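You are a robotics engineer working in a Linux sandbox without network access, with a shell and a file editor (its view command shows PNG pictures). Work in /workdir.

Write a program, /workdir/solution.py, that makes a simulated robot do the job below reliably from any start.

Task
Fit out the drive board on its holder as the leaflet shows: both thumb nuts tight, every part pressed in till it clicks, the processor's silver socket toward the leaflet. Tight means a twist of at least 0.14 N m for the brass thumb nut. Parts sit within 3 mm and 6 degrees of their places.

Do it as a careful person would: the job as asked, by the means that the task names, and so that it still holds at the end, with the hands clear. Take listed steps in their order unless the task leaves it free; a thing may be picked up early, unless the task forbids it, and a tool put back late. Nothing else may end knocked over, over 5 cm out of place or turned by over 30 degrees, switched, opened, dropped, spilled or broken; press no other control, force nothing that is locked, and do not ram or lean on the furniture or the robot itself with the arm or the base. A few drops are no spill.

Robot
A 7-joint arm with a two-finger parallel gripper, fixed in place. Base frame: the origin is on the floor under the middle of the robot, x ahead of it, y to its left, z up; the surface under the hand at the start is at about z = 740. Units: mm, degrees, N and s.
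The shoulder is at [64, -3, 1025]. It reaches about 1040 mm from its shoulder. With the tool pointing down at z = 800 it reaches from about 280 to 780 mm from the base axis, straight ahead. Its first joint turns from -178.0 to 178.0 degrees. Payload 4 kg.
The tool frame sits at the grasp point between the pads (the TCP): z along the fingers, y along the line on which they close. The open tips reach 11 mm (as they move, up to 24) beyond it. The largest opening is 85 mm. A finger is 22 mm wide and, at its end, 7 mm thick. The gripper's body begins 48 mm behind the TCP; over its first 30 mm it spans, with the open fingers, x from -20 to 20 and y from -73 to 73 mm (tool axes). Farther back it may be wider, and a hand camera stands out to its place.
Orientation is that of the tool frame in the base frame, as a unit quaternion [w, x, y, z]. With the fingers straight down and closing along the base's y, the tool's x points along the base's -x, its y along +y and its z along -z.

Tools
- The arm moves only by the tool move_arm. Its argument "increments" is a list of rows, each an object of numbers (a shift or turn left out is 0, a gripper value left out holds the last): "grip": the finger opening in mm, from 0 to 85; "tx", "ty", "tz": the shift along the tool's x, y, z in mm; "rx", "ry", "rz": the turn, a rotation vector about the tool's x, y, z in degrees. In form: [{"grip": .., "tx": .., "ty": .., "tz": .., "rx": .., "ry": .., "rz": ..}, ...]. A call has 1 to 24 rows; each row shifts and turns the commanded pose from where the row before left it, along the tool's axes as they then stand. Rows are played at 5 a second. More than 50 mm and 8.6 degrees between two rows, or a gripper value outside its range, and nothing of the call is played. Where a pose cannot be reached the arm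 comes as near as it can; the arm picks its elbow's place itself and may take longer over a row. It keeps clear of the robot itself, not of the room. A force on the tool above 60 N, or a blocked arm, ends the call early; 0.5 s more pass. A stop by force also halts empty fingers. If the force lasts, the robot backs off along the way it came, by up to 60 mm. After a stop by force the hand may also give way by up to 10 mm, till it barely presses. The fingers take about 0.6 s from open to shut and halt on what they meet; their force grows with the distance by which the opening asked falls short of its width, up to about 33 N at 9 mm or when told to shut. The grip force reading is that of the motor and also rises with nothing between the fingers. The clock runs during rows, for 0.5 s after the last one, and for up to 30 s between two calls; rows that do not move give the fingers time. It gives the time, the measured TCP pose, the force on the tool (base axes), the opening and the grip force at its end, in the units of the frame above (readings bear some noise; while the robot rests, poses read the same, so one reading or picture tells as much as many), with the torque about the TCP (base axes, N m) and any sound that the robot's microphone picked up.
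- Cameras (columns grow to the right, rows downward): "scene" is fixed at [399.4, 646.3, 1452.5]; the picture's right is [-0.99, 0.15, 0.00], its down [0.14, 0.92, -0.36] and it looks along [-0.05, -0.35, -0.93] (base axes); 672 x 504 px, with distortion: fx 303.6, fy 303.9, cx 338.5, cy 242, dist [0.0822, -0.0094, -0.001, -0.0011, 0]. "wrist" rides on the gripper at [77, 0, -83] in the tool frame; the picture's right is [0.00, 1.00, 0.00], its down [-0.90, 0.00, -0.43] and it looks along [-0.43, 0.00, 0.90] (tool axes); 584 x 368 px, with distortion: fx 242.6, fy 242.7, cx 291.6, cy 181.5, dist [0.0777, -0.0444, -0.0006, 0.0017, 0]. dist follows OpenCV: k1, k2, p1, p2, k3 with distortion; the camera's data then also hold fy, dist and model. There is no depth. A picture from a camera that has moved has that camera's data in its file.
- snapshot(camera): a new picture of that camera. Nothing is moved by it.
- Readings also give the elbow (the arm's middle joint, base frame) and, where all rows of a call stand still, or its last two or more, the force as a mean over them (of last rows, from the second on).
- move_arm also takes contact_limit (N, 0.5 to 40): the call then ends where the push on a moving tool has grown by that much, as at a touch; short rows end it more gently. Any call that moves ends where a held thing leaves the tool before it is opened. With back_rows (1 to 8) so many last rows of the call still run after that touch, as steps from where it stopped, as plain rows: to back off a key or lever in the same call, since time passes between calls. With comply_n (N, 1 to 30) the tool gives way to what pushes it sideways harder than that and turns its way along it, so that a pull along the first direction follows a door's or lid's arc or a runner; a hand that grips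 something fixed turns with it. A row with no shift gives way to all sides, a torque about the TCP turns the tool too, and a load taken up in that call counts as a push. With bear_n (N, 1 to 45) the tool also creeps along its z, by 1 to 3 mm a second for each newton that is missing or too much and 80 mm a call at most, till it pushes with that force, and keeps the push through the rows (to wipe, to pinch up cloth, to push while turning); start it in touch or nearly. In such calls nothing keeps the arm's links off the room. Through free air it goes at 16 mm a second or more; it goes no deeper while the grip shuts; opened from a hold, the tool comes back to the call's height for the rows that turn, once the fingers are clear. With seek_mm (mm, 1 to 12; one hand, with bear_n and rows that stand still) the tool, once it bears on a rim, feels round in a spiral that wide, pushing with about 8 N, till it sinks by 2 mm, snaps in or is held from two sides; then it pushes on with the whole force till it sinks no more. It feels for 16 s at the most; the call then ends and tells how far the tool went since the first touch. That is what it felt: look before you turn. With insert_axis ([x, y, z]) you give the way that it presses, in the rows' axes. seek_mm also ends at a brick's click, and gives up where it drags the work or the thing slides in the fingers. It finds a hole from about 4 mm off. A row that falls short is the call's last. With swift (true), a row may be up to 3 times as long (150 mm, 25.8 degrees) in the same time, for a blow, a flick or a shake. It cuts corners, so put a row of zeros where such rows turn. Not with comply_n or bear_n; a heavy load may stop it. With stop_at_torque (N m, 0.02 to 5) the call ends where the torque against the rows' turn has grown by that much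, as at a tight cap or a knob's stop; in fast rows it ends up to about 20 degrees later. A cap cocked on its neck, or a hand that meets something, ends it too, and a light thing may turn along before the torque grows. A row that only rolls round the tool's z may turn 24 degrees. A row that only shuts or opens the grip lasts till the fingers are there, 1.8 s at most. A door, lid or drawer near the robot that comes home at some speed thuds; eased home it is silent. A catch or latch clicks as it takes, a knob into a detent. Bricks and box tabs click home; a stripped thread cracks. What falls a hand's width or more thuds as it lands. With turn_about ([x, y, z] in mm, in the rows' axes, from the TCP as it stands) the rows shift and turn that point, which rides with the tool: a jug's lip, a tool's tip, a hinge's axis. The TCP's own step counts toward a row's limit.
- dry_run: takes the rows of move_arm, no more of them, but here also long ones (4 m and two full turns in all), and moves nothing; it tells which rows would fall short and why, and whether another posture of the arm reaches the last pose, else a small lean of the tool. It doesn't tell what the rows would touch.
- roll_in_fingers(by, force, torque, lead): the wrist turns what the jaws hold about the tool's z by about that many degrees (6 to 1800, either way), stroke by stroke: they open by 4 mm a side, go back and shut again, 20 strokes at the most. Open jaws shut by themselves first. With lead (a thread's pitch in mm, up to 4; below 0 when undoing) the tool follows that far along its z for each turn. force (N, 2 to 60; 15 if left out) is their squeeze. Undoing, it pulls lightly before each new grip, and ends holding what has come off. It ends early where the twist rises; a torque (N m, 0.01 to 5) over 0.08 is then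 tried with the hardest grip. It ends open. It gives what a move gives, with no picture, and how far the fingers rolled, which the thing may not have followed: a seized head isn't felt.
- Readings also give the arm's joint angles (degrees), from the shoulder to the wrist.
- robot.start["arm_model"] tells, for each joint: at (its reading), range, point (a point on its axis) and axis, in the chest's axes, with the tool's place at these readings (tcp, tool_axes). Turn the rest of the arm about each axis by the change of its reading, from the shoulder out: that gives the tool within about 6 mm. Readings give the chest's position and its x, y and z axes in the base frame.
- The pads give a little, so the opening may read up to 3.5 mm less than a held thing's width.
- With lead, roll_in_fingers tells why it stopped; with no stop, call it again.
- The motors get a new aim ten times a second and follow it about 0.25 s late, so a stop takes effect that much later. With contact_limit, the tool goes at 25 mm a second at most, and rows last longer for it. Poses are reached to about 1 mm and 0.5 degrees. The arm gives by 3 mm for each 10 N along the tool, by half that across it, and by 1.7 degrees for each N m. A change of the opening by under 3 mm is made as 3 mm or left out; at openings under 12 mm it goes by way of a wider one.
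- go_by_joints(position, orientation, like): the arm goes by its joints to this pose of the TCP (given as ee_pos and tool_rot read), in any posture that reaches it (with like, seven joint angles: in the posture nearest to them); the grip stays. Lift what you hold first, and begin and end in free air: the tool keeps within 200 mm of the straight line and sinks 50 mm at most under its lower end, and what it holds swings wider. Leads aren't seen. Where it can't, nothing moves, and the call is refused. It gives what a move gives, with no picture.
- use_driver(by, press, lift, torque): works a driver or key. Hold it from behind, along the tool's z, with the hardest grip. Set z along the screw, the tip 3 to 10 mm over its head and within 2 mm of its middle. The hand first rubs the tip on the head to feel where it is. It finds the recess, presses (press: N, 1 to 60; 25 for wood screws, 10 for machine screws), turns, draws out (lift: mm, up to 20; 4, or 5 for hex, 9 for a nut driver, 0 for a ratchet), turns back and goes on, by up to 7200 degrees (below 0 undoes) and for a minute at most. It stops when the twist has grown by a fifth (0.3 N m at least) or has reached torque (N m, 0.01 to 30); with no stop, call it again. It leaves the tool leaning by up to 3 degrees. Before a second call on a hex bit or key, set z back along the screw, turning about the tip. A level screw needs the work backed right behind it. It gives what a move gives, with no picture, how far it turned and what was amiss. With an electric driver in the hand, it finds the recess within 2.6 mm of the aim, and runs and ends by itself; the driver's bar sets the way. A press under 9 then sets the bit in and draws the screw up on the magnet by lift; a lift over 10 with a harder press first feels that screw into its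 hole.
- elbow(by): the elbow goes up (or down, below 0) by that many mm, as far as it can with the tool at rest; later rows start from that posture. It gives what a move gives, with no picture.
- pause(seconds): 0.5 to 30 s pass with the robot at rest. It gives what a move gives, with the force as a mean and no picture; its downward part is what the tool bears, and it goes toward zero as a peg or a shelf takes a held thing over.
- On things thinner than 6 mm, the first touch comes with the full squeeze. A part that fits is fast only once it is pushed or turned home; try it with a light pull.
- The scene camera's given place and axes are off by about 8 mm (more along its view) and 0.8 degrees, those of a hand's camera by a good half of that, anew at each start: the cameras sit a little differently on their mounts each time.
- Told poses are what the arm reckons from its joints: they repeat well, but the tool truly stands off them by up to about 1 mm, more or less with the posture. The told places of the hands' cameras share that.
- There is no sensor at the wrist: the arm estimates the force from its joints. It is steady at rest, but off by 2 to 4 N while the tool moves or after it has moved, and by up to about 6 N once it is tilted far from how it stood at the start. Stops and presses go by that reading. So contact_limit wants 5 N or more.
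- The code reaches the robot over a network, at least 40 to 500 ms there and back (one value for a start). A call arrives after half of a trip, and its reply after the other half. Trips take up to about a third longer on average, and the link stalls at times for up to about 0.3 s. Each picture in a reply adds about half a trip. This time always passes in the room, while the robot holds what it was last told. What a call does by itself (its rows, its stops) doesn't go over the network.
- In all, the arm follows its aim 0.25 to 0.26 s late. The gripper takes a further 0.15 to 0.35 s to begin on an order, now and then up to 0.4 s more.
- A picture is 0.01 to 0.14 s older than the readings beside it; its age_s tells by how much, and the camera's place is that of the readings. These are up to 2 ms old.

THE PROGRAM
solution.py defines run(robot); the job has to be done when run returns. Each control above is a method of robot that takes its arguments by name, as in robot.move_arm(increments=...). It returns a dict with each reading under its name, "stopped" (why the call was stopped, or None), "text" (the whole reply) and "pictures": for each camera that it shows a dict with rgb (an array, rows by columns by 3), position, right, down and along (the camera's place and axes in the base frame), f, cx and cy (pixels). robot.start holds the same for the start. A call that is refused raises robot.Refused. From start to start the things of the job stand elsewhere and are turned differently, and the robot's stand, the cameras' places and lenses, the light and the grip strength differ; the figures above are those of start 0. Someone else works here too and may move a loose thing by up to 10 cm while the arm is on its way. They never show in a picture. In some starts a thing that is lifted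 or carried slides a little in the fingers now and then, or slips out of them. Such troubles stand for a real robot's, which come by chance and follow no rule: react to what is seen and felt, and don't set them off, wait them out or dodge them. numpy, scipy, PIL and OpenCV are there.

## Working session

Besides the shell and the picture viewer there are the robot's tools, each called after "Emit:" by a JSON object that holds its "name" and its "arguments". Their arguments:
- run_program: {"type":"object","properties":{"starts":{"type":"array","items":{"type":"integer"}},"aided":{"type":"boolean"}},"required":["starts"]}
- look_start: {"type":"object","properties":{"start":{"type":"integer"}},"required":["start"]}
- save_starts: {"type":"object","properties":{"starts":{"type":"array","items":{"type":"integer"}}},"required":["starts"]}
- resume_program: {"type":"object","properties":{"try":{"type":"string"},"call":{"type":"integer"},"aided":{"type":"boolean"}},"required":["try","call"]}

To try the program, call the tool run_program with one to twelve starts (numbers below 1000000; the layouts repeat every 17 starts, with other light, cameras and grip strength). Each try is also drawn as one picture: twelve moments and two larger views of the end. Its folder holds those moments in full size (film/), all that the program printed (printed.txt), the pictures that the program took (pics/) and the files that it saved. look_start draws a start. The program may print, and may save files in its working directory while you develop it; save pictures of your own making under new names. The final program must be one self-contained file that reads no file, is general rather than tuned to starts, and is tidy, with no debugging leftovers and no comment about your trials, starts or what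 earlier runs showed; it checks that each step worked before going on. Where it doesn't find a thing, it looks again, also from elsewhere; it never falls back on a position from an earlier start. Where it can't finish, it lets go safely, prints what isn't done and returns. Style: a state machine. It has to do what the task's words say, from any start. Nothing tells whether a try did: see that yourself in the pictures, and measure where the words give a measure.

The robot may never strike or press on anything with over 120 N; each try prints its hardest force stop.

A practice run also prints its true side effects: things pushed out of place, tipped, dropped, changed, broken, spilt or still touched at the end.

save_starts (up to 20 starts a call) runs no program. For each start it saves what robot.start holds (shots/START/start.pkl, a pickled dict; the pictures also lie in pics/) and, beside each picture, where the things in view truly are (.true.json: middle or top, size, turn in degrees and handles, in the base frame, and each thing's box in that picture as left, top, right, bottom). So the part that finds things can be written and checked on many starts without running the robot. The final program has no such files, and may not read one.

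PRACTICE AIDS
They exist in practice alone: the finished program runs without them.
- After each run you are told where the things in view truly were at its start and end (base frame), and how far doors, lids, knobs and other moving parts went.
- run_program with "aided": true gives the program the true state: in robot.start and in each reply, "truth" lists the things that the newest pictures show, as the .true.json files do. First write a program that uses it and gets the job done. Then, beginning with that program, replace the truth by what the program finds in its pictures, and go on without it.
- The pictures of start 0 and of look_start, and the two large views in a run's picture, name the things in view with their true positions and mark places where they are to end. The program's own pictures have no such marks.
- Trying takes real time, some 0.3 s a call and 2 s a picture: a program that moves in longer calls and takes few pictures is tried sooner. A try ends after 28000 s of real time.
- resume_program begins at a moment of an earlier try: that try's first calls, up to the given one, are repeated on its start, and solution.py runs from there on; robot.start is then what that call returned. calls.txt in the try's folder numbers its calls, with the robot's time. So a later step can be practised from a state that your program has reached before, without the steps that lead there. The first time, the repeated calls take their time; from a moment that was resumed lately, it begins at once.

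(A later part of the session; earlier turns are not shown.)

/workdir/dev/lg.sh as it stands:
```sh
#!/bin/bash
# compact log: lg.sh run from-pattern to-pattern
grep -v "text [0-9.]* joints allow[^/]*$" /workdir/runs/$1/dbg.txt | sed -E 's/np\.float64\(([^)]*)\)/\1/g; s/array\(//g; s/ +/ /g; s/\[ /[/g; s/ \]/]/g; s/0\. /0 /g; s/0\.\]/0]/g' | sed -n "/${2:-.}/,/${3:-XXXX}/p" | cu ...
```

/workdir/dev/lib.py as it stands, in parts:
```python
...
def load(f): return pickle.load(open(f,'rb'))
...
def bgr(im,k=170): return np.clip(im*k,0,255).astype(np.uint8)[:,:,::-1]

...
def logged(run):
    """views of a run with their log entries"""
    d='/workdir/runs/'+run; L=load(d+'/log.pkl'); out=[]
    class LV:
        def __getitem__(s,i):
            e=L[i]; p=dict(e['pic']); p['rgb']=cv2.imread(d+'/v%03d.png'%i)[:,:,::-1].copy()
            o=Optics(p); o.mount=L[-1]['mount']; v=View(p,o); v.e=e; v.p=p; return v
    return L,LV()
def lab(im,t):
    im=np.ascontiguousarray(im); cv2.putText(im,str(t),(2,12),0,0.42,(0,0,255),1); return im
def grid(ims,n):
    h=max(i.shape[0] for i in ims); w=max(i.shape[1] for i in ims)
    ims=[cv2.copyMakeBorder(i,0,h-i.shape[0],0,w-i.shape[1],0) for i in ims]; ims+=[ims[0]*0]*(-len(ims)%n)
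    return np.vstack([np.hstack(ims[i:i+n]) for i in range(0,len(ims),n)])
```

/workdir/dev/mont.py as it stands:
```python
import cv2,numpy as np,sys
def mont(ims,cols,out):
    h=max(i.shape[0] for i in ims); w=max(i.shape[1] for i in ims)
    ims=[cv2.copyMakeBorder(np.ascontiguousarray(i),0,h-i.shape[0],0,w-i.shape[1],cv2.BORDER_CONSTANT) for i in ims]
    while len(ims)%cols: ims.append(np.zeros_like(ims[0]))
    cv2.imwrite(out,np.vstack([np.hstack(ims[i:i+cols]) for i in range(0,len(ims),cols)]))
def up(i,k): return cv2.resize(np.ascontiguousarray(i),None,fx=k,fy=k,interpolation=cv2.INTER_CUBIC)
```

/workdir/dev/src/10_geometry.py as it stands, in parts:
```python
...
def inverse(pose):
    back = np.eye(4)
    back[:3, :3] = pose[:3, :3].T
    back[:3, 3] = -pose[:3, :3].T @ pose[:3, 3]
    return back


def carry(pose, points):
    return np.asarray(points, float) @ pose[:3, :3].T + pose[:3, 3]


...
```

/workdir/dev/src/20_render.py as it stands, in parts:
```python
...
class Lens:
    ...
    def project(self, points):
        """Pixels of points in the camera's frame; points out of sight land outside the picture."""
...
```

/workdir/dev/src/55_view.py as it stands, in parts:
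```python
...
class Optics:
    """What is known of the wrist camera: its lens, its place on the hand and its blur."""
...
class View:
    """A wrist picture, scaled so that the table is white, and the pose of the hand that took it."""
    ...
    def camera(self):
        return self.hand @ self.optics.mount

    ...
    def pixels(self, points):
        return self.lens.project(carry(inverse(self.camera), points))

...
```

```bash
cd /workdir; ls runs/039_start52/film runs/039_start52/pics | head -30; for s in 51 52 55 56 57 59 60 61 62 64 65; do echo "== $s"; W=150 dev/lg.sh 039_start$s "plan first term" "plan knob" | grep -E "plan|align share" ; done
```

```text
runs/039_start52/film:
00_0s.png
01_45s.png
02_75s.png
03_114s.png
04_163s.png
05_258s.png
06_493s.png
07_680s.png
08_942s.png
09_1298s.png
10_1441s.png
11_1601s.png

runs/039_start52/pics:
000_scene.json
000_scene.png
000_wrist.json
000_wrist.png
004_wrist.json
004_wrist.png
007_wrist.json
007_wrist.png
009_wrist.json
009_wrist.png
012_wrist.json
012_wrist.png
014_wrist.json
014_wrist.png
017_wrist.json
== 51
[1389] plan first terminal block: put c7 w20.7 lean 44>-46 from [581.61 333.27] to [579.99 360.02]
[1421] plan first terminal block: FIT c1 w11.9 lean -0>0 from [580.16 359.25] to [525.56 228.91]
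 v101 align share 0.70 [0.05 0.01 -0.42 -0.1 0.03 -0.01] 11.9 err [0.29 -0.48 -1.77] yaw -90.0 tilt 0
[1487] plan second terminal block: put c11 w20.7 lean 44>-46 from [518.8 23.38] to [580 39.98]
[1516] plan second terminal block: FIT c0 w11.9 lean -0>-0 from [580 40.6] to [525.64 192.86]
 v109 align share 0.71 [0.19 0.11 -0.45 -0.03 0.06 0.03] 11.9 err [-0.1 1.28 -0.43] yaw -90.0 tilt 0
[1570] plan knob: FIT c1 w18.7 lean 7>7 from [639.62 -81.66] to [527.82 154.64]
== 52
[1357] plan first terminal block: put c8 w20.7 lean -46>44 from [675.91 33.69] to [680.02 39.99]
[1390] plan first terminal block: FIT c-1 w11.9 lean -0>-0 from [679.94 40.29] to [624.74 227.88]
 v115 align share 0.68 [-0.34 0.09 -0.36 -0.07 0.09 0.06] 12.1 err [-0.47 0.95 0.34] yaw -90.0 tilt 0
[1449] plan second terminal block: put c30 w22.0 lean 20>20 from [636.43 -95.48] to [642.31 -62.07]
[1477] plan second terminal block: put c9 w20.7 lean 44>-46 from [642.79 -61.94] to [640.01 -0.02]
[1509] plan second terminal block: FIT c0 w11.9 lean -0>0 from [640.52 0.46] to [624.84 192.16]
 v127 align share 0.72 [0.06 -0 -0.02 -0.07 -0.01 -0.08] 12.1 err [-0.15 1.76 0.09] yaw -90.0 tilt 0
[1560] plan knob: FIT c-2 w18.7 lean -0>0 from [553.39 151.97] to [626.82 154.16]
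== 55
[1636] plan first terminal block: put c25 w22.0 lean 20>20 from [869.8 122.11] to [682.54 298.22]
[1676] plan first terminal block: put c6 w20.7 lean 44>-46 from [682.5 299.16] to [679.99 300.02]
[1709] plan first terminal block: FIT c1 w11.9 lean -0>0 from [680.55 299.89] to [675.18 177.18]
 v118 align share 0.78 [0.07 0.47 0.31 -0.02 0.03 -0.02] 12.0 err [0.07 0.15 0.37] yaw -90.0 tilt 0
[1772] plan second terminal block: put c15 w20.7 lean 20>20 from [835.25 -22.86] to [641.4 2.77]
[1813] plan second terminal block: put c8 w20.7 lean 44>-46 from [641.08 2.84] to [640 -0.02]
[1846] plan second terminal block: FIT c-0 w11.9 lean -0>0 from [639.87 -1.13] to [675.7 141.12]
 v130 align share 0.65 [-0.1 -0.3 -0.27 -0.05 -0.04 -0.11] 12.0 err [-0.32 0.99 -0.63] yaw 90.0 tilt 0
[1900] plan knob: FIT c-2 w18.7 lean -0>0 from [685.49 -45.46] to [677.35 103.3]
== 56
[1367] plan first terminal block: put c8 w20.7 lean -0>-0 from [740.81 110.7] to [740.82 97.01]
[1400] plan first terminal block: put c8 w20.7 lean -46>44 from [741.14 97.17] to [740.02 100.02]
[1433] plan first terminal block: FIT c-1 w11.9 lean -0>-0 from [739.87 100.92] to [574.45 276.56]
 v111 align share 0.79 [-0.33 0.19 -0.16 -0.04 0.08 0.14] 12.0 err [-0.44 0.46 0.22] yaw 90.0 tilt 0
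[1489] plan second terminal block: put c7 w20.7 lean -0>-0 from [593.21 68.41] to [601.93 82.43]
[1524] plan second terminal block: put c9 w20.7 lean 44>-46 from [601.78 82.73] to [600 79.97]
[1558] plan second terminal block: FIT c-0 w11.9 lean -0>-0 from [600.28 80.11] to [574.6 240.77]
 v123 align share 0.64 [0.09 0.04 -0.2 -0.03 0.01 -0.18] 12.0 err [-0.44 -0.2 -0.53] yaw 90.0 tilt 0
[1613] plan knob: FIT c-2 w18.7 lean -0>0 from [682.71 73.48] to [576.55 202.81]
== 57
[1581] plan first terminal block: put c9 w20.7 lean -0>-0 from [471.98 8.79] to [501.99 -62.38]
[1609] plan first terminal block: put c11 w20.7 lean 44>-46 from [502.64 -62.51] to [559.99 -60.02]
[1650] plan first terminal block: FIT c1 w11.9 lean -0>-0 from [560.65 -59.] to [526.5 126.75]
 v132 align share 0.78 [0.05 0.16 -0.18 -0.01 0.03 0] 12.1 err [1.64 -0.91 0.33] yaw 90.0 tilt 0
[1721] plan second terminal block: put c8 w20.7 lean -0>-0 from [679.42 234.57] to [678.81 242.86]
[1754] plan second terminal block: put c7 w20.7 lean 44>-46 from [678.95 242.57] to [680.01 239.98]
[1783] plan second terminal block: FIT c0 w11.9 lean -0>0 from [679.87 239.58] to [526.65 90.69]
 v144 align share 0.65 [0.14 0.17 -0.17 0 0.02 -0.01] 12.1 err [1.11 -0.58 0.31] yaw -90.0 tilt 0
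[1886] plan knob: FIT c-2 w18.7 lean -0>0 from [608.75 -123.67] to [528.81 52.56]
== 59
[1381] plan first terminal block: put c6 w20.7 lean -0>-0 from [624.41 229.19] to [618.31 262.6]
[1410] plan first terminal block: put c8 w20.7 lean 44>-46 from [618.92 262.21] to [619.99 260.02]
[1453] plan first terminal block: put c6 w20.7 lean -0>-0 from [583.51 357.52] to [580.76 363.01]
[1475] plan first terminal block: put c8 w20.7 lean 44>-46 from [581.18 363.05] to [579.99 360.02]
[1508] plan first terminal block: FIT c1 w11.9 lean -0>0 from [579.75 359.22] to [524.23 128.55]
 v134 align share 0.83 [-0.02 0.35 -0.29 -0.02 0.02 0.02] 12.2 err [-0.42 -0.25 -0.16] yaw -90.0 tilt 0
[1589] plan second terminal block: put c12 w20.7 lean 44>-46 from [499.89 -163.2] to [559.99 -120.02]
[1623] plan second terminal block: FIT c-0 w11.9 lean -0>-0 from [560.47 -119.35] to [524.62 92.55]
 v142 align share 0.60 [0.01 0.15 -0.48 -0.04 -0.04 -0.09] 12.2 err [-0.87 0.35 0.25] yaw 90.0 tilt 0
[1676] plan knob: FIT c-2 w18.7 lean -0>0 from [683.7 207.75] to [526.75 54.61]
== 60
[1339] plan first terminal block: put c9 w20.7 lean -46>44 from [506.53 55.99] to [499.99 60.02]
[1367] plan first terminal block: FIT c-1 w11.9 lean -0>0 from [499.88 60.09] to [573.49 225.84]
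 v105 align share 0.72 [-0.72 0.13 -0.4 -0.07 0.02 -0.01] 12.1 err [-1.49 0.46 -0.29] yaw 90.0 tilt 0
[1431] plan second terminal block: put c13 w20.7 lean 44>-46 from [770.32 68.74] to [740.01 39.98]
[1462] plan second terminal block: FIT c-0 w11.9 lean -0>-0 from [739.75 39.52] to [573.73 190.56]
 v113 align share 0.69 [0.31 0.79 -0.54 -0.06 -0.04 -0.18] 12.1 err [-0.74 -0.54 -0.53] yaw 90.0 tilt 0
[1504] plan knob: FIT c9 w18.7 lean -14>-14 from [773.07 362.2] to [576.5 152.4]
== 61
[1504] plan first terminal block: put c8 w20.7 lean -0>-0 from [565.63 -9.47] to [497.93 22.31]
[1531] plan first terminal block: put c10 w20.7 lean 44>-46 from [498.12 22.27] to [499.99 19.98]
[1560] plan first terminal block: FIT c-1 w11.9 lean -0>-0 from [498.58 19.31] to [574.64 175.78]
[1618] plan first terminal block: FIT c-1 w11.9 lean -0>-0 from [497.84 19.18] to [574.64 175.78]
 v124 align share 0.76 [0.32 0.02 -0.34 -0.02 -0.04 0.02] 12.1 err [-0.25 -0.56 -0.57] yaw 90.0 tilt 0
[1693] plan second terminal block: put c15 w20.7 lean 20>20 from [783.25 259.27] to [598.43 302.67]
[1730] plan second terminal block: put c7 w20.7 lean -46>44 from [598.67 302.89] to [600.01 299.98]
[1757] plan second terminal block: FIT c-0 w11.9 lean -0>0 from [600.41 299.06] to [574.73 139.45]
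 v136 align share 0.64 [-0.3 0.19 -0.13 -0.07 -0.03 -0.17] 12.1 err [0.06 -1.7 -0.3] yaw 90.0 tilt 0
[1809] plan knob: FIT c-2 w18.7 lean -0>0 from [658.12 333.87] to [576.88 101.87]
== 62
[1360] plan first terminal block: put c10 w20.7 lean -46>44 from [493.82 51.11] to [500.02 59.98]
[1398] plan first terminal block: FIT c-1 w11.9 lean -0>-0 from [501.18 59.34] to [524.53 276.5]
 v108 align share 0.73 [-0.21 0.43 0.05 0.03 0.06 0.03] 12.0 err [-0.48 0.17 -0.05] yaw 90.0 tilt 0
[1460] plan second terminal block: put c6 w20.7 lean -0>-0 from [556.41 12.5] to [562.51 18.19]
[1483] plan second terminal block: put c10 w20.7 lean 44>-46 from [563.71 17.45] to [560 19.98]
[1522] plan second terminal block: FIT c-0 w11.9 lean -0>-0 from [559.55 20.49] to [524.98 240.68]
 v120 align share 0.64 [-0.49 0.12 -0.06 -0.04 -0.01 -0.08] 12.0 err [-0.01 0.04 -0.28] yaw 90.0 tilt 0
[1570] plan knob: FIT c-2 w18.7 lean -0>-0 from [717. 113.34] to [527.09 203.23]
== 64
[1713] plan first terminal block: put c21 w22.0 lean 20>20 from [604.75 -190.16] to [621.96 -162.4]
[1747] plan first terminal block: put c9 w20.7 lean 44>-46 from [621.81 -162.65] to [680.01 -140.02]
[1785] plan first terminal block: FIT c-1 w11.9 lean -0>-0 from [681.66 -142.65] to [574.4 127.03]
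 v149 align share 0.75 [0.91 0.33 -0.74 -0.05 -0.02 0.01] 11.9 err [-0.71 -0.22 -0.32] yaw 90.0 tilt 0
[1861] plan second terminal block: put c6 w20.7 lean -0>-0 from [727.28 106.09] to [739.78 103.09]
[1895] plan second terminal block: put c7 w20.7 lean 44>-46 from [740.08 103.14] to [740.01 99.98]
[1923] plan second terminal block: FIT c-0 w11.9 lean -0>0 from [740.07 99.76] to [574.85 90.11]
 v161 align share 0.59 [-0.3 0.23 -0.43 -0.07 -0.01 -0.17] 11.9 err [-0.07 -0.98 -0.65] yaw 90.0 tilt 0
[1977] plan knob: FIT c-2 w18.7 lean -0>0 from [563.63 -114.4] to [577.09 52.55]
== 65
[1969] plan first terminal block: put c11 w20.7 lean 44>-46 from [523.86 37.83] to [519.98 40.02]
[2009] plan first terminal block: FIT c-1 w11.9 lean -0>0 from [519.73 39.98] to [525.58 228.61]
 v117 align share 0.66 [-0.32 -0.35 -1.19 -0.1 0.02 0.06] 11.9 err [0.05 1.32 2.07] yaw 90.0 tilt 0
[2115] plan second terminal block: put c11 w20.7 lean -0>-0 from [729.19 240.95] to [699.42 243.05]
[2150] plan second terminal block: put c7 w20.7 lean -46>44 from [699.27 242.05] to [700.01 239.98]
[2176] plan second terminal block: FIT c-0 w11.9 lean -0>-0 from [700.34 240.15] to [525.27 192.89]
 v129 align share 0.73 [0.02 0.31 -0.4 -0.04 -0.04 -0.22] 11.9 err [0.4 0.64 -0.62] yaw 90.0 tilt 0
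[2236] plan knob: FIT c-2 w18.7 lean -0>0 from [635.84 40.6] to [527.47 155.04]
```

```bash
cd /workdir/dev; cat > t20.py <<'EOF'
from lib import *
ims=[]
for s in (51,52,55,56,57,59,60,61,62,64,65):
    L=load(f'/workdir/runs/039_start{s}/log.pkl')
    i=len(L)-1; e=L[i]
    im=cv2.imread(f'/workdir/runs/039_start{s}/v%03d.png'%i)
    p=dict(e['pic'],rgb=im[:,:,::-1]); o=Optics(p); o.mount=e['mount']; v=View(p,o)
    T=[t['yaw'] for t in e['truth'] if 'terminal' in t['name']]
    c=carry(e['board'],(-14,-44,8))
    u=o.lens.project(carry(v.eye,c[None]))[0].astype(int)
    pad=cv2.copyMakeBorder(im,80,80,80,80,0)
    cr=pad[u[1]+20:u[1]+140,u[0]+20:u[0]+140]
    cr=cv2.resize(cr,None,fx=3,fy=3,interpolation=cv2.INTER_CUBIC)
    cam=carry(inverse(e['board']),v.camera[:3,3])
    cv2.putText(cr,f'{s} {T} {cam[:2].round()}',(4,16),0,0.5,(0,0,255),1); ims.append(cr)
ims.append(ims[0]*0)
cv2.imwrite('a.png',np.vstack([np.hstack(ims[i:i+4]) for i in (0,4,8)]))
EOF
python3 t20.py
```

```text
Traceback (most recent call last):
  File "/workdir/dev/t20.py", line 10, in <module>
    u=o.lens.project(carry(v.eye,c[None]))[0].astype(int)
                           ^^^^^
AttributeError: 'View' object has no attribute 'eye'
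```

View /workdir/dev/a.png

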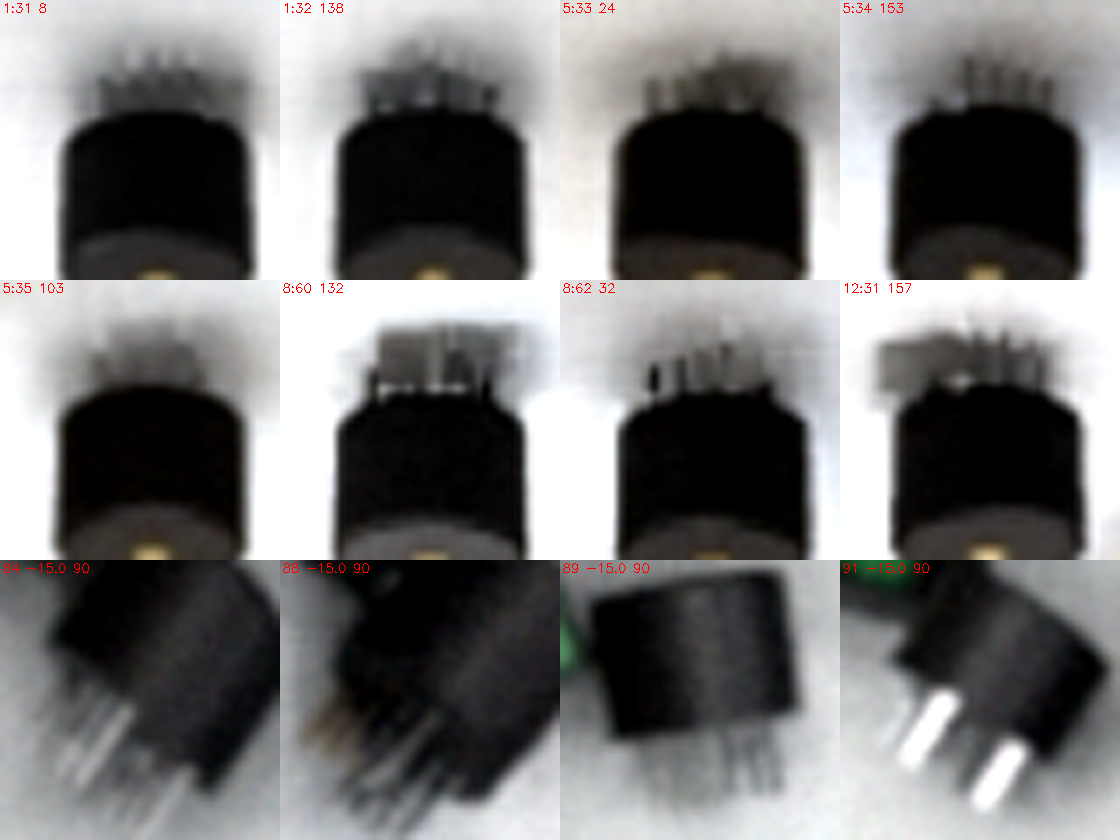

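```bash
cd /workdir/dev; sed -n '60,200p' lib.py; cat src/55_view.py src/66_recognise.py
```

```text
    for v,p in zip(V,P): v.p=p
    return V
def bgr(im,k=170): return np.clip(im*k,0,255).astype(np.uint8)[:,:,::-1]

def optics_of(s):
    o=Optics(load(RUNS[s]+'/s0.pkl')); o.mount,H=load(f'/workdir/dev/cal_{s}.pkl'); return o,H
KINDS={'nut':NUTS,'processor':PROCESSORS,'red':RED_DRIVER,'purple':PURPLE_DRIVER,'white':WHITE_DRIVER,'relay':RELAYS,'buzzer':BUZZERS,'fuse':FUSES,'terminal':TERMINALS,'knob':KNOBS}
def kind_of(name): return next((k for n,k in KINDS.items() if n in name),None)

def logged(run):
    """views of a run with their log entries"""
    d='/workdir/runs/'+run; L=load(d+'/log.pkl'); out=[]
    class LV:
        def __getitem__(s,i):
            e=L[i]; p=dict(e['pic']); p['rgb']=cv2.imread(d+'/v%03d.png'%i)[:,:,::-1].copy()
            o=Optics(p); o.mount=L[-1]['mount']; v=View(p,o); v.e=e; v.p=p; return v
    return L,LV()
def lab(im,t):
    im=np.ascontiguousarray(im); cv2.putText(im,str(t),(2,12),0,0.42,(0,0,255),1); return im
def grid(ims,n):
    h=max(i.shape[0] for i in ims); w=max(i.shape[1] for i in ims)
    ims=[cv2.copyMakeBorder(i,0,h-i.shape[0],0,w-i.shape[1],0) for i in ims]; ims+=[ims[0]*0]*(-len(ims)%n)
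    return np.vstack([np.hstack(ims[i:i+n]) for i in range(0,len(ims),n)])
# ---------------------------------------------------------------------------
# The wrist camera
# ---------------------------------------------------------------------------

TOLD_MOUNT = shift(76.8, 0, -83.3) @ turn(Y, -25.5) @ turn(Z, 90)


class Optics:
    """What is known of the wrist camera: its lens, its place on the hand and its blur."""

    def __init__(self, picture):
        self.lens, self.mount, self.blur = Lens(picture), TOLD_MOUNT, 0.7


class View:
    """A wrist picture, scaled so that the table is white, and the pose of the hand that took it."""

    def __init__(self, picture, optics):
        camera = shift(picture["position"])
        axes = np.array([picture["right"], picture["down"], picture["along"]], float).T
        camera[:3, :3] = Rotation.from_matrix(axes).as_matrix()
        self.hand, self.optics, self.lens = camera @ inverse(TOLD_MOUNT), optics, optics.lens
        image = picture["rgb"].astype(np.float32)
        samples = image[:FREE_ROWS:3, ::3].reshape(-1, 3)
        light = samples.mean(1)
        plain = (light > 0.6 * np.percentile(light, 95)) & (np.ptp(samples, axis=1) < 0.3 * light)
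        self.image = image / np.median(samples[plain] if plain.any() else samples, axis=0)
        self.ratio, self.busy = self.against_table()

    @property
    def camera(self):
        return self.hand @ self.optics.mount

    def sight(self, bodies=()):
        return Sight(self.image, self.lens, inverse(self.camera), self.optics.blur, bodies)

    def pixels(self, points):
        return self.lens.project(carry(inverse(self.camera), points))

    def shows(self, point, margin=0):
        column, row = self.pixels(point)
        return margin < column < self.lens.width - margin and margin < row < FREE_ROWS - margin

    def point(self, pixel, height):
        """Where the ray through a pixel meets the level plane at that height."""
        ray, origin = self.camera[:3, :3] @ self.lens.rays(pixel)[0], self.camera[:3, 3]
        return origin + ray * (height - origin[2]) / ray[2]

    def silhouette(self, bodies):
        """The pixels that these bodies cover."""
        mask = np.zeros(self.image.shape[:2], np.uint8)
        for shape, pose in bodies:
            for corners in np.split(carry(inverse(self.camera) @ pose, shape.corners), shape.first[1:]):
                ends = np.linspace(corners, np.roll(corners, 1, axis=0), 6).reshape(-1, 3)
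                if (ends[:, 2] > 20).any():
                    outline = self.lens.project(ends[ends[:, 2] > 20]).clip(-3e3, 3e3)
                    cv2.fillConvexPoly(mask, cv2.convexHull(np.round(outline).astype(np.int32)), 1)
        return mask > 0

    def against_table(self):
        """The picture over the bare table's local colour, and the pixels that show something else."""
        image = cv2.GaussianBlur(self.image, (0, 0), 0.7)
        small = cv2.resize(image, None, fx=0.25, fy=0.25, interpolation=cv2.INTER_AREA)
        bare = (colourfulness(small) < 0.08) & (abs(small.mean(2) - 0.95) < 0.25)
        table = cv2.resize(fill_in(small, bare, 4), image.shape[1::-1], interpolation=cv2.INTER_LINEAR)
        ratio = image / np.maximum(table, 0.3)
        light = ratio.mean(2)
        edges = cv2.morphologyEx(light, cv2.MORPH_GRADIENT, np.ones((3, 3))) > 0.16
        edged = cv2.erode(cv2.dilate(edges.astype(np.uint8), np.ones((5, 5))), np.ones((7, 7))) > 0
        return ratio, edged | (colourfulness(ratio) > 0.16) | (light < 0.62) | (light > 1.17)


def colourfulness(image):
    return np.ptp(image, axis=-1) / (image.mean(-1) + 0.15)


# ---------------------------------------------------------------------------
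# Recognising a part on the table
# ---------------------------------------------------------------------------

FLAT = np.eye(6)[[0, 1, 5]]
Match = namedtuple("Match", "flaw kind pose")


def on_end(pose):
    return abs(pose[2, 2]) > 0.99


def freedom_on_table(kind, pose):
    return FLAT[:2] if kind.is_round and on_end(pose) else FLAT


def surroundings(sight, shape, spot, radius, fine):
    cube = np.array(list(itertools.product((-radius, radius), (-radius, radius), (0, 20))))
    return Patch(sight, shape, shift(spot), 3, fine, cube)


def polish(views, bodies, kind, pose):
    """Fits a part that rests on the table to the views."""
    patches = [Patch(view.sight(bodies), kind.shape, pose, 11) for view in views]
    patches = [patch for patch in patches if patch.usable]
    return refine(patches, pose, freedom_on_table(kind, pose), (4, 3, 2.5, 2, 1.5, 1.5))[0] if patches else pose


def judge(views, bodies, spot, entries):
    """Matches for (kind, pose) entries, the best first.

    The flaw is the share of the thing's colours left unexplained, plus the share of its detail outside the outline."""
    flaws, away = np.zeros(len(entries)), shift(spot + 2000 * X)
    for view in views:
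        patches = [surroundings(view.sight(bodies), kind.shape, spot, 27, 3) for kind, _ in entries]
        first = patches[0]
        if not first.usable:
            return []
        first.compare(away, 0)
        covered = first.window.cut(view.silhouette([(kind.shape, pose) for kind, pose in entries]))
        busy = first.window.cut(view.busy) & first.open
        background = fill_in(first.image, first.open & ~grown(busy, 1.5), 2.5)
        _, labels = cv2.connectedComponents((covered | busy).astype(np.uint8))
        region = grown(np.isin(labels, labels[covered]), 2.5)
        grey = first.image.mean(2)
        detail = np.clip(abs(cv2.GaussianBlur(grey, (0, 0), 0.7) - cv2.GaussianBlur(grey, (0, 0), 1.8)) - 0.012, 0, 0.03)
        detail *= region & ~grown(~first.open, 2)

        def misfit(patch, pose):
            patch.background = background
            patch.compare(pose)
            return np.log1p(patch.errors[region.ravel()]).sum()

        bare = misfit(first, away) + 1
        for index, (patch, (_, pose)) in enumerate(zip(patches, entries)):
            flaws[index] += misfit(patch, pose) / bare + detail[~grown(patch.cover > 0.3, 3)].sum() / (detail.sum() + 0.1)
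    return sorted((Match(flaw / len(views), *entry) for flaw, entry in zip(flaws, entries)), key=lambda match: match.flaw)


def likely_poses(view, bodies, kind, spot, rests, count):
    """The poses of a part of that kind, lying near the spot on one of these sides, that suit the picture best."""
    sight = view.sight(bodies)
    soft = sight._replace(image=cv2.GaussianBlur(sight.image, (0, 0), 1.4), blur=np.hypot(sight.blur, 1.4))
    patch = surroundings(soft, kind.shape, spot, norm(kind.shape.high - kind.shape.low) / 2 + 3, 2)
    if not patch.usable:
        return []
    patch.background = fill_in(patch.window.cut(sight.image), ~grown(patch.window.cut(view.busy), 2), 4)
    found = []
    for rest in rests:
        span = 360 if not on_end(rest) else 1 if kind.is_round else 360 // kind.turns
        trials = []
        for yaw in range(0, span, 30):
            pose = shift(spot) @ turn(Z, yaw) @ rest
            pose, _ = refine([patch], pose, freedom_on_table(kind, pose), (None,) * 4)
            trials.append((patch.compare(pose), pose))
        distinct = []
        for _, pose in sorted(trials, key=lambda trial: trial[0]):
            if len(distinct) < count and all(norm(difference(pose, other)[3:]) > 25 for other in distinct):
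                distinct.append(pose)
        found += [(kind, polish([view], bodies, kind, pose)) for pose in distinct]
    return found


def recognise(view, bodies, spot, kind, rivals, expected=None):
    """The best match for what lies at a spot: a part of that kind on any side, or a rival on its usual side."""
    entries = (likely_poses(view, bodies, kind, spot, kind.rests[:2], 3) + likely_poses(view, bodies, kind, spot, kind.rests[2:], 1)
               + [entry for rival in rivals for entry in likely_poses(view, bodies, rival, spot, rival.rests[:1], 1)])
    if expected is not None:
        entries.append((kind, polish([view], bodies, kind, expected)))
    matches = judge([view], bodies, spot, entries) if entries else []
    return min(matches, key=lambda match: match.flaw * (1 if lies_as_usual(match) else 1.15), default=None)


def lies_as_usual(match):
    return match.kind.slant(match.pose) < 5 or match.pose[2, :3] @ match.kind.rests[0][2, :3] > 0.99


def held_pose(view, shape, hold, opening):
    """Fits a held part's pose in the tool's frame, for a slide and a tilt between the pads."""
    tip = tip_reach(opening)
    fingers = Shape([box("finger", 2 * PAD, (side * opening / 2, side * (opening / 2 + 6.5)), (tip - 37.5, tip)) for side in (-1, 1)])
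    sight = Sight(1.7 * view.image, view.lens, inverse(view.optics.mount), view.optics.blur, [(fingers, np.eye(4))])
    return refine([Patch(sight, shape, hold, 16)], hold, np.eye(6)[[0, 1, 4]], (8, 6, 5, 4, 3, 2, 1.5, 1.5), (2, 30, 0.5))[0]


def turn_of_pins(views, shape, hold, opening):
    return 0
```

```bash
cd /workdir/dev; cat src/10_geometry.py src/20_render.py src/30_fit.py
```

```text
import contextlib
import functools
import itertools
from collections import namedtuple

import cv2
import numpy as np
from scipy.spatial.transform import Rotation

# ---------------------------------------------------------------------------
# Geometry. Poses are 4 x 4 matrices; lengths are in mm and angles in degrees.
# ---------------------------------------------------------------------------

X, Y, Z = np.eye(3)


def shift(*xyz):
    pose = np.eye(4)
    pose[:3, 3] = np.hstack(xyz)
    return pose


def turn(axis, degrees=1.0):
    pose = np.eye(4)
    pose[:3, :3] = cv2.Rodrigues(np.radians(degrees) * np.asarray(axis, float))[0]
    return pose


def inverse(pose):
    back = np.eye(4)
    back[:3, :3] = pose[:3, :3].T
    back[:3, 3] = -pose[:3, :3].T @ pose[:3, 3]
    return back


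def carry(pose, points):
    return np.asarray(points, float) @ pose[:3, :3].T + pose[:3, 3]


def placed(pose, position):
    """The orientation of pose at another position."""
    moved = pose.copy()
    moved[:3, 3] = position
    return moved


def raised(pose, height):
    return shift(0, 0, height) @ pose


def rotation_vector(pose):
    return Rotation.from_matrix(pose[:3, :3]).as_rotvec(degrees=True)


def nudge(six):
    """The pose for a shift and a rotation vector."""
    return shift(six[:3]) @ turn(six[3:])


def difference(a, b):
    """Shift and rotation vector that lead from pose a to pose b, in a's axes."""
    step = inverse(a) @ b
    return np.r_[step[:3, 3], rotation_vector(step)]


def wrap(degrees):
    return (degrees + 180.0) % 360.0 - 180.0


def bearing(vector):
    return np.degrees(np.arctan2(vector[1], vector[0]))


def apart(a, b):
    """The level distance between two points."""
    return norm(a[:2] - b[:2])


def angle_between(a, b):
    return np.degrees(np.arccos(np.clip(a @ b, -1, 1)))


def lattice(x, y, z, step):
    """Points that fill the box between these limits."""
    axes = [np.linspace(low, high, int(np.ceil((high - low) / step)) + 1) for low, high in (x, y, z)]
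    return np.stack(np.meshgrid(*axes), -1).reshape(-1, 3)


def toward(degrees):
    return turn(Z, degrees)[:3, 0]


def norm(vector):
    return float(np.linalg.norm(vector))


def unit(vector):
    return np.asarray(vector, float) / norm(vector)


# ---------------------------------------------------------------------------
# Pictures, and shapes drawn into them
# ---------------------------------------------------------------------------

class Lens:
    """Pinhole camera with OpenCV distortion."""

    def __init__(self, picture):
        self.focal = np.array([picture["f"], picture.get("fy", picture["f"])], float)
        self.centre = np.array([picture["cx"], picture["cy"]], float) - 0.5
        self.dist = np.array(picture.get("dist", np.zeros(5)), float)
        self.height, self.width = picture["rgb"].shape[:2]

    def project(self, points):
        """Pixels of points in the camera's frame; points out of sight land outside the picture."""
        flat = points[..., :2] / np.maximum(points[..., 2:], 1.0)
        x, y = flat[..., 0], flat[..., 1]
        k1, k2, p1, p2, k3 = self.dist
        r2 = np.minimum(x * x + y * y, 2.2)
        radial = 1 + r2 * (k1 + r2 * (k2 + r2 * k3))
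        cross = 2 * np.clip(x * y, -2, 2)
        u = x * radial + p1 * cross + p2 * (r2 + 2 * np.minimum(x * x, 2.2))
        v = y * radial + p2 * cross + p1 * (r2 + 2 * np.minimum(y * y, 2.2))
        return np.stack([u, v], -1) * self.focal + self.centre

    def rays(self, pixels):
        matrix = np.array([[self.focal[0], 0, self.centre[0]], [0, self.focal[1], self.centre[1]], [0, 0, 1]])
        flat = cv2.undistortPoints(np.asarray(pixels, float).reshape(-1, 1, 2), matrix, self.dist).reshape(-1, 2)
        return np.c_[flat, np.ones(len(flat))]


def box(material, x, y, z):
    """A solid between the given limits; one number stands for a width about zero."""
    (x0, x1), (y0, y1) = [(-a / 2, a / 2) if np.isscalar(a) else sorted(a) for a in (x, y)]
    return material, np.array([[x0, y0], [x1, y0], [x1, y1], [x0, y1]], float), z


def disc(material, diameter, z, at=(0, 0), sides=16, phase=0.0):
    angles = np.radians(phase) + np.arange(sides) * 2 * np.pi / sides
    return material, np.c_[np.cos(angles), np.sin(angles)] * diameter / 2 + at, z


def shifted(solids, x, y, z):
    return [(material, outline + (x, y), (low + z, high + z)) for material, outline, (low, high) in solids]


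class Shape:
    """Upright convex prisms. Faces of one material that look the same way share a paint, unless they gleam."""

    def __init__(self, solids):
        self.solids, self.faces, self.paints, self.first, self.materials = solids, [], [], [], []
        corners, planes, owners, normals, known = [], [], [], [], {}
        for index, (material, outline, (low, high)) in enumerate(solids):
            base, n = len(corners), len(outline)
            self.first.append(base)
            corners += [(x, y, z) for z in (low, high) for x, y in outline]
            faces = [(range(n), -Z, -low, "under"), (range(n, 2 * n), Z, high, "top")]
            for i in range(n):
                j = (i + 1) % n
                normal = unit([outline[j][1] - outline[i][1], outline[i][0] - outline[j][0], 0])
                sector = int(np.floor(bearing(normal) / 45 + 0.51)) % 8
                faces.append(((i, j, j + n, i + n), normal, normal[:2] @ outline[i], sector))
            for ring, normal, offset, side in faces if high - low > 0.1 else faces[:2]:
                key = (index if material == "gleam" else material, side)
                if key not in known:
                    known[key] = len(self.materials)
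                    self.materials.append(material)
                    normals.append(normal)
                self.faces.append(base + np.array(ring))
                self.paints.append(known[key])
                owners.append(index)
                planes.append([*normal, offset])
        self.corners, self.planes, self.owner, self.normals = map(np.array, (corners, planes, owners, normals))
        self.low, self.high = self.corners.min(0), self.corners.max(0)
        self.middle = (self.low + self.high) / 2


def drawing_order(bodies):
    """The faces of (shape, pose in the camera's frame) pairs that face the camera, the farthest first."""
    corners, planes, owners, firsts, faces, paints = [], [], [], [], [], []
    n_corners = n_solids = n_paints = 0
    for shape, pose in bodies:
        normals = shape.planes[:, :3] @ pose[:3, :3].T
        corners.append(carry(pose, shape.corners))
        planes.append(np.c_[normals, shape.planes[:, 3] + normals @ pose[:3, 3]])
        owners.append(shape.owner + n_solids)
        firsts += [n_corners + first for first in shape.first]
        faces += [n_corners + ring for ring in shape.faces]
        paints += [1 + n_paints + paint for paint in shape.paints]
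        n_corners += len(shape.corners)
        n_solids += len(shape.first)
        n_paints += len(shape.materials)
    corners, planes, owners = np.vstack(corners), np.vstack(planes), np.hstack(owners)
    facing = planes[:, 3] < 0
    gaps = np.minimum.reduceat(planes[:, :3] @ corners.T, firsts, axis=1) - planes[:, 3:]
    starts = np.searchsorted(owners, np.arange(n_solids))
    ahead = np.maximum.reduceat(np.where(facing[:, None], gaps, -1e6), starts, axis=0)
    behind = np.maximum.reduceat(np.where(facing[:, None], -1e6, gaps), starts, axis=0)
    before = np.maximum(ahead, behind.T)
    hides = (before > before.T) & (before.T < -1e-3)
    waiting, order = np.ones(n_solids, bool), []
    while waiting.any():
        debts = np.where(waiting, hides[waiting].sum(0), n_solids)
        ready = np.flatnonzero(debts == 0) if debts.min() == 0 else [debts.argmin()]
        order += list(ready)
        waiting[ready] = False
    shown = np.flatnonzero(facing)
    shown = shown[np.argsort(np.argsort(order)[owners[shown]], kind="stable")]
    return [(faces[i], paints[i]) for i in shown], n_paints + 1


class Window:
    """A rectangle of a picture that shapes are drawn into."""

    def __init__(self, lens, pixels, margin, blur, fine=4):
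        size = [lens.width, lens.height]
        self.low = np.clip(np.floor(pixels.min(0) - margin), 0, size).astype(int)
        self.high = np.clip(np.ceil(pixels.max(0) + margin), 0, size).astype(int)
        self.width, self.height = self.high - self.low
        self.lens, self.blur, self.fine = lens, blur, fine
        rows, columns = np.arange(self.height * fine) // fine, np.arange(self.width * fine) // fine
        self.index = (rows[:, None] * self.width + columns).ravel()

    def cut(self, image):
        return image[self.low[1]:self.high[1], self.low[0]:self.high[0]]

    def labels(self, bodies, order):
        pixels = self.lens.project(np.vstack([carry(pose, shape.corners) for shape, pose in bodies]))
        pixels = np.round(np.clip((pixels - self.low + 0.5) * self.fine - 0.5, -2e4, 2e4) * 16).astype(np.int32)
        canvas = np.zeros((self.height * self.fine, self.width * self.fine), np.uint8)
        for ring, paint in order:
            cv2.fillConvexPoly(canvas, pixels[ring], paint, cv2.LINE_8, 4)
        return canvas

    def coverage(self, bodies, order, n_paints):
        """For each pixel, the share that each paint takes of it; paint 0 is the background."""
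        counts = np.bincount(self.index * n_paints + self.labels(bodies, order).ravel(),
                             minlength=self.height * self.width * n_paints)
        shares = counts.astype(np.float32).reshape(self.height, self.width, n_paints) / self.fine ** 2
        return cv2.GaussianBlur(shares, (0, 0), self.blur)

    def painted(self, bodies, order, colours, background):
        table = np.zeros((len(colours) + 1, 4), np.float32)
        table[0, 3], table[1:, :3] = 1, colours
        image = cv2.resize(table.take(self.labels(bodies, order), axis=0), (self.width, self.height),
                           interpolation=cv2.INTER_AREA)
        image = cv2.GaussianBlur(image, (0, 0), self.blur)
        return image[..., :3] + image[..., 3:] * background


def fill_in(image, known, reach):
    """The image with its unknown pixels continued smoothly from the known ones around them."""
    weight = known.astype(np.float32)
    stack = np.dstack([image * weight[..., None], weight])
    spread = cv2.GaussianBlur(stack, (0, 0), reach) + 0.01 * cv2.GaussianBlur(stack, (0, 0), 3 * reach)
    spread += 1e-5 * (stack.mean((0, 1)) + 1e-4)
    return spread[..., :-1] / spread[..., -1:]


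def grown(mask, pixels):
    return cv2.distanceTransform((~mask).astype(np.uint8), cv2.DIST_L2, 3) <= pixels


# ---------------------------------------------------------------------------
# Fitting a shape's pose to pictures
# ---------------------------------------------------------------------------

# Colour against the table's; least shade of a flank and of a face that looks up; greatest shade; how far the hue may stray.
MATERIALS = {
    "brass": ((0.80, 0.56, 0.14), 0.1, 0.5, 2.2, 0.15),
    "gleam": ((0.95, 0.73, 0.27), 0.2, 0.55, 1.9, 0.4),
    "gold": ((0.80, 0.72, 0.52), 0.4, 0.7, 1.7, 0.15),
    "pin": ((0.90, 0.76, 0.43), 0.2, 0.55, 1.8, 0.15),
    "solder": ((1.2, 1.1, 1.15), 0.2, 0.6, 1.7, 0.25),
    "steel": ((1.0, 1.0, 1.0), 0.15, 0.4, 1.9, 0.06),
    "black": ((0.25, 0.25, 0.24), 0.1, 0.1, 1.7, 0.04),
    "rubber": ((0.25, 0.25, 0.25), 0.1, 0.1, 3.5, 0.05),
    "grey": ((0.74, 0.74, 0.75), 0.25, 0.75, 1.4, 0.04),
    "stone": ((0.7, 0.7, 0.71), 0.25, 0.7, 1.3, 0.04),
    "white": ((1.0, 1.0, 0.97), 0.25, 0.65, 1.7, 0.05),
    "red": ((0.88, 0.25, 0.23), 0.2, 0.6, 1.4, 0.14),
    "purple": ((0.54, 0.30, 0.78), 0.2, 0.6, 1.4, 0.12),
    "blue": ((0.42, 0.50, 0.75), 0.3, 0.6, 1.4, 0.14),
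    "orange": ((1.14, 0.63, 0.36), 0.3, 0.7, 1.4, 0.15),
    "yellow": ((1.2, 1.0, 0.38), 0.3, 0.7, 1.3, 0.17),
    "green": ((0.42, 0.80, 0.49), 0.25, 0.7, 1.4, 0.1),
    "board": ((0.12, 0.42, 0.2), 0.3, 0.3, 2.0, 0.2),
    "finger": ((0.3, 0.3, 0.31), 0.2, 0.2, 4.0, 0.05),
}
MATERIALS.update({colour + " groove": (MATERIALS[colour][0], 0.1, 0.15, 1.0, 0.1) for colour in ("red", "purple", "white")})
MISFIT = 0.2
FREE_ROWS = 192

# A picture with the pose of some frame in the camera's frame, and the known bodies (in that frame) that it shows.
Sight = namedtuple("Sight", "image lens eye blur bodies")


class Patch:
    """The part of a sight round a shape, to be compared with drawings of that shape."""

    def __init__(self, sight, shape, pose, margin, fine=4, focus=None):
        self.sight, self.shape = sight, shape
        points = shape.corners if focus is None else focus
        self.window = Window(sight.lens, sight.lens.project(carry(sight.eye @ pose, points)), margin, sight.blur, fine)
        self.usable = min(self.window.width, self.window.height) > margin + 3
        self.image = self.window.cut(sight.image)
        self.others = [(other, sight.eye @ where) for other, where in sight.bodies]
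        names = shape.materials + [name for other, _ in sight.bodies for name in other.materials]
        self.hue = np.array([MATERIALS[name][0] for name in names])
        self.dimmest, self.dimmest_up, self.brightest, self.stray = np.array([MATERIALS[name][1:] for name in names]).T
        self.upness = np.hstack([np.zeros(len(shape.materials))] + [other.normals @ where[2, :3] for other, where in sight.bodies])
        self.background = None

    def bodies(self, pose):
        return [(self.shape, self.sight.eye @ pose)] + self.others

    def compare(self, pose, gap=None):
        """Draws the shape in the colours that suit the picture best and returns the misfit.

        With gap, the background is taken anew from the pixels that far from the shape."""
        self.order, n_paints = drawing_order(self.bodies(pose))
        shares = self.window.coverage(self.bodies(pose), self.order, n_paints)
        self.cover = shares[..., 1:1 + len(self.shape.materials)].sum(2)
        self.open = shares[..., 0] > 0.97
        if gap is not None:
            clear = ~grown(self.cover > 0.5, gap + self.sight.blur) & self.open
            self.background = fill_in(self.image, clear, 1.0 + 0.4 * gap)
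        wanted = (self.image - shares[..., :1] * self.background).reshape(-1, 3)
        mix = shares[..., 1:].reshape(len(wanted), -1)
        colours = np.linalg.solve(mix.T @ mix + 0.5 * np.eye(n_paints - 1), mix.T @ wanted + 0.4 * self.hue)
        self.upness[:len(self.shape.materials)] = self.shape.normals @ pose[2, :3]
        shade = np.clip((colours * self.hue).sum(1) / (self.hue ** 2).sum(1),
                        np.interp(self.upness, (0.2, 1), (0, 1)) * (self.dimmest_up - self.dimmest) + self.dimmest, self.brightest)
        stray = colours - shade[:, None] * self.hue
        allowed = np.minimum(1, self.stray / (np.linalg.norm(stray, axis=1) + 1e-6))
        self.colours = shade[:, None] * self.hue + allowed[:, None] * stray
        self.residual = wanted - mix @ self.colours
        self.errors = (self.residual ** 2).sum(1) / MISFIT ** 2
        return float(np.log1p(self.errors).sum())

    def equations(self, pose, neighbours):
        """Normal equations for a step from the last compared pose toward pairs of neighbouring poses."""
        def drawn(where):
            return self.window.painted(self.bodies(where), self.order, self.colours, self.background)
        slopes = np.stack([(drawn(ahead) - drawn(behind)).reshape(-1, 3) / 2 for ahead, behind in neighbours], -1)
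        weighted = (slopes / (1 + self.errors[:, None, None])).reshape(-1, len(neighbours)) / MISFIT ** 2
        return weighted.T @ slopes.reshape(-1, len(neighbours)), weighted.T @ self.residual.ravel()


def moved_about(pose, centre, six):
    return shift(centre) @ nudge(six) @ shift(-centre) @ pose


def refine(patches, pose, freedom, gaps, stiffness=0.0):
    """Gauss-Newton steps along the rows of freedom (shift and turn), one for each background gap.

    Returns the pose and how firmly the pictures hold it along those rows."""
    shape = patches[0].shape
    distance = np.mean([norm(carry(patch.sight.eye @ pose, shape.middle)) for patch in patches])
    pixel = distance / patches[0].sight.lens.focal[0]
    arm = np.radians(norm(shape.high - shape.low) / 3)
    freedom = np.asarray(freedom, float)
    probes = 0.4 * pixel / np.hypot(np.linalg.norm(freedom[:, :3], axis=1), arm * np.linalg.norm(freedom[:, 3:], axis=1))
    springs = np.broadcast_to(stiffness, len(freedom)) * probes ** 2
    gone = np.zeros(len(freedom))
    for index, gap in enumerate(gaps):
        centre = carry(pose, shape.middle)
        neighbours = [(moved_about(pose, centre, row), moved_about(pose, centre, -row))
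                      for row in freedom * probes[:, None]]
        firmness, pull = np.diag(springs + 0.05), -springs * gone
        for patch in patches:
            patch.compare(pose, gap)
            matrix, vector = patch.equations(pose, neighbours)
            firmness, pull = firmness + matrix, pull + vector
        step = np.linalg.solve(firmness, pull) * (1.5 if index < len(gaps) - 2 else 1.0)
        step *= min(1, 5 / (np.abs(step).max() + 1e-9))
        gone += step
        pose = moved_about(pose, centre, (step * probes) @ freedom)
    return pose, firmness / np.outer(probes, probes)


# Points of a body, the pixels they show at, and for each a direction (over its scatter) in which that pixel counts.
Marks = namedtuple("Marks", "points pixels weights")


def joined(many):
    return Marks(*[np.vstack([np.empty((0, width))] + [marks[i] for marks in many]) for i, width in enumerate((3, 2, 2))])


def mark_errors(marks, lens, pose):
    return ((lens.project(carry(pose, marks.points)) - marks.pixels) * marks.weights).sum(1)


def landmark(sight, shape, pose, anchor):
    """Where a small shape shows in the picture, as marks on its anchor."""
    patch = Patch(sight, shape, pose, 9)
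    if not patch.usable:
        return joined([])
    found, firmness = refine([patch], pose, np.c_[sight.eye[:2, :3], np.zeros((2, 3))], (3, 2.5, 2, 1.5, 1.5))
    point = carry(sight.eye @ found, anchor)
    values, vectors = np.linalg.eigh(firmness * (point[2] / sight.lens.focal[0]) ** 2)
    return Marks(np.array([anchor] * 2), np.array([sight.lens.project(point)] * 2), (vectors / np.sqrt(0.01 + 1 / values)).T)


def edge_marks(feature, lens, pose, start, end, outward, search, count, scatter=0.4):
    """Marks along a straight edge, where the feature image rises most on the way outward."""
    points = np.linspace(start, end, count)
    pixels, onward, beyond = [lens.project(carry(pose, points + step)) for step in (0, unit(np.subtract(end, start)), outward)]
    along = (onward - pixels) / (np.linalg.norm(onward - pixels, axis=1, keepdims=True) + 1e-9)
    across = along[:, ::-1] * [1, -1]
    across *= np.sign(((beyond - pixels) * across).sum(1, keepdims=True))
    offsets = np.arange(-search - 2, search + 2.01, 0.5)
    grid = (pixels[:, None, None] + offsets[None, :, None, None] * across[:, None, None]
            + np.arange(-1.5, 1.6)[None, None, :, None] * along[:, None, None]).astype(np.float32)
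    samples = cv2.remap(feature, grid.reshape(count, -1, 2), None, cv2.INTER_CUBIC).reshape(count, -1, 4).mean(2)
    rises = np.array([np.convolve(row, [1, 2, 2, 0, -2, -2, -1], "valid") for row in samples]) / 5
    best = rises[:, 1:-1].argmax(1) + 1
    before, peak, after = [rises[np.arange(count), best + i] for i in (-1, 0, 1)]
    found = offsets[3 + best] + 0.25 * (before - after) / np.minimum(before - 2 * peak + after, -1e-6)
    inside = ((grid > 1) & (grid < [lens.width - 2, lens.height - 2])).all((1, 2, 3))
    good = inside & (peak > 0.08) & (peak >= np.maximum(before, after))
    return Marks(points[good], (pixels + found[:, None] * across)[good], across[good] / scatter)


def outline_marks(feature, lens, pose, size, heights, search, both_rims=True):
    """Marks along the silhouette of a flat rectangular plate."""
    eye = inverse(pose)[:3, 3]
    found = []
    for outward, along in ((X, Y), (-X, Y), (Y, X), (-Y, X)):
        reach, length = abs(outward[:2] @ size) / 2, abs(along[:2] @ size) / 2 - 4
        flank_shows = outward @ eye > reach
        middle = outward * reach + Z * heights[0 if flank_shows and both_rims else 1]
        found.append(edge_marks(feature, lens, pose, middle - along * length, middle + along * length, outward,
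                                search, int(length / 3), 1.2 if flank_shows else 0.5))
    return joined(found)


def clear_of_hand(pixels):
    """Whether these pixels of the wrist camera lie beyond the fingers and the gripper's body."""
    return (pixels[..., 1] < FREE_ROWS) & (pixels[..., 1] > 0)


def chosen(marks, keep):
    return Marks(*[column[keep] for column in marks])
```

```bash
cd /workdir/dev; cat > t20.py <<'EOF'
from lib import *
ims=[]
for s in (51,52,55,56,57,59,60,61,62,64,65):
    L,V=logged(f'039_start{s}')
    i=len(L)-1; e=L[i]; v=V[i]
    T=[(int(t['centre'][1]),t['yaw']) for t in e['truth'] if 'terminal' in t['name']]
    c=carry(e['board'],(-14,-44,8))
    u=v.pixels(c).astype(int)
    pad=cv2.copyMakeBorder(bgr(v.image),180,180,180,180,0)
    cr=pad[u[1]+135:u[1]+225,u[0]+120:u[0]+240]
    cr=cv2.resize(cr,None,fx=3,fy=3,interpolation=cv2.INTER_CUBIC)
    cam=carry(inverse(e['board']),v.camera[:3,3])
    ims.append(lab(cr,f'{s} {T} {cam[:2].round()}'))
cv2.imwrite('a.png',grid(ims,4))
EOF
python3 t20.py
```

```text
(no output)
```

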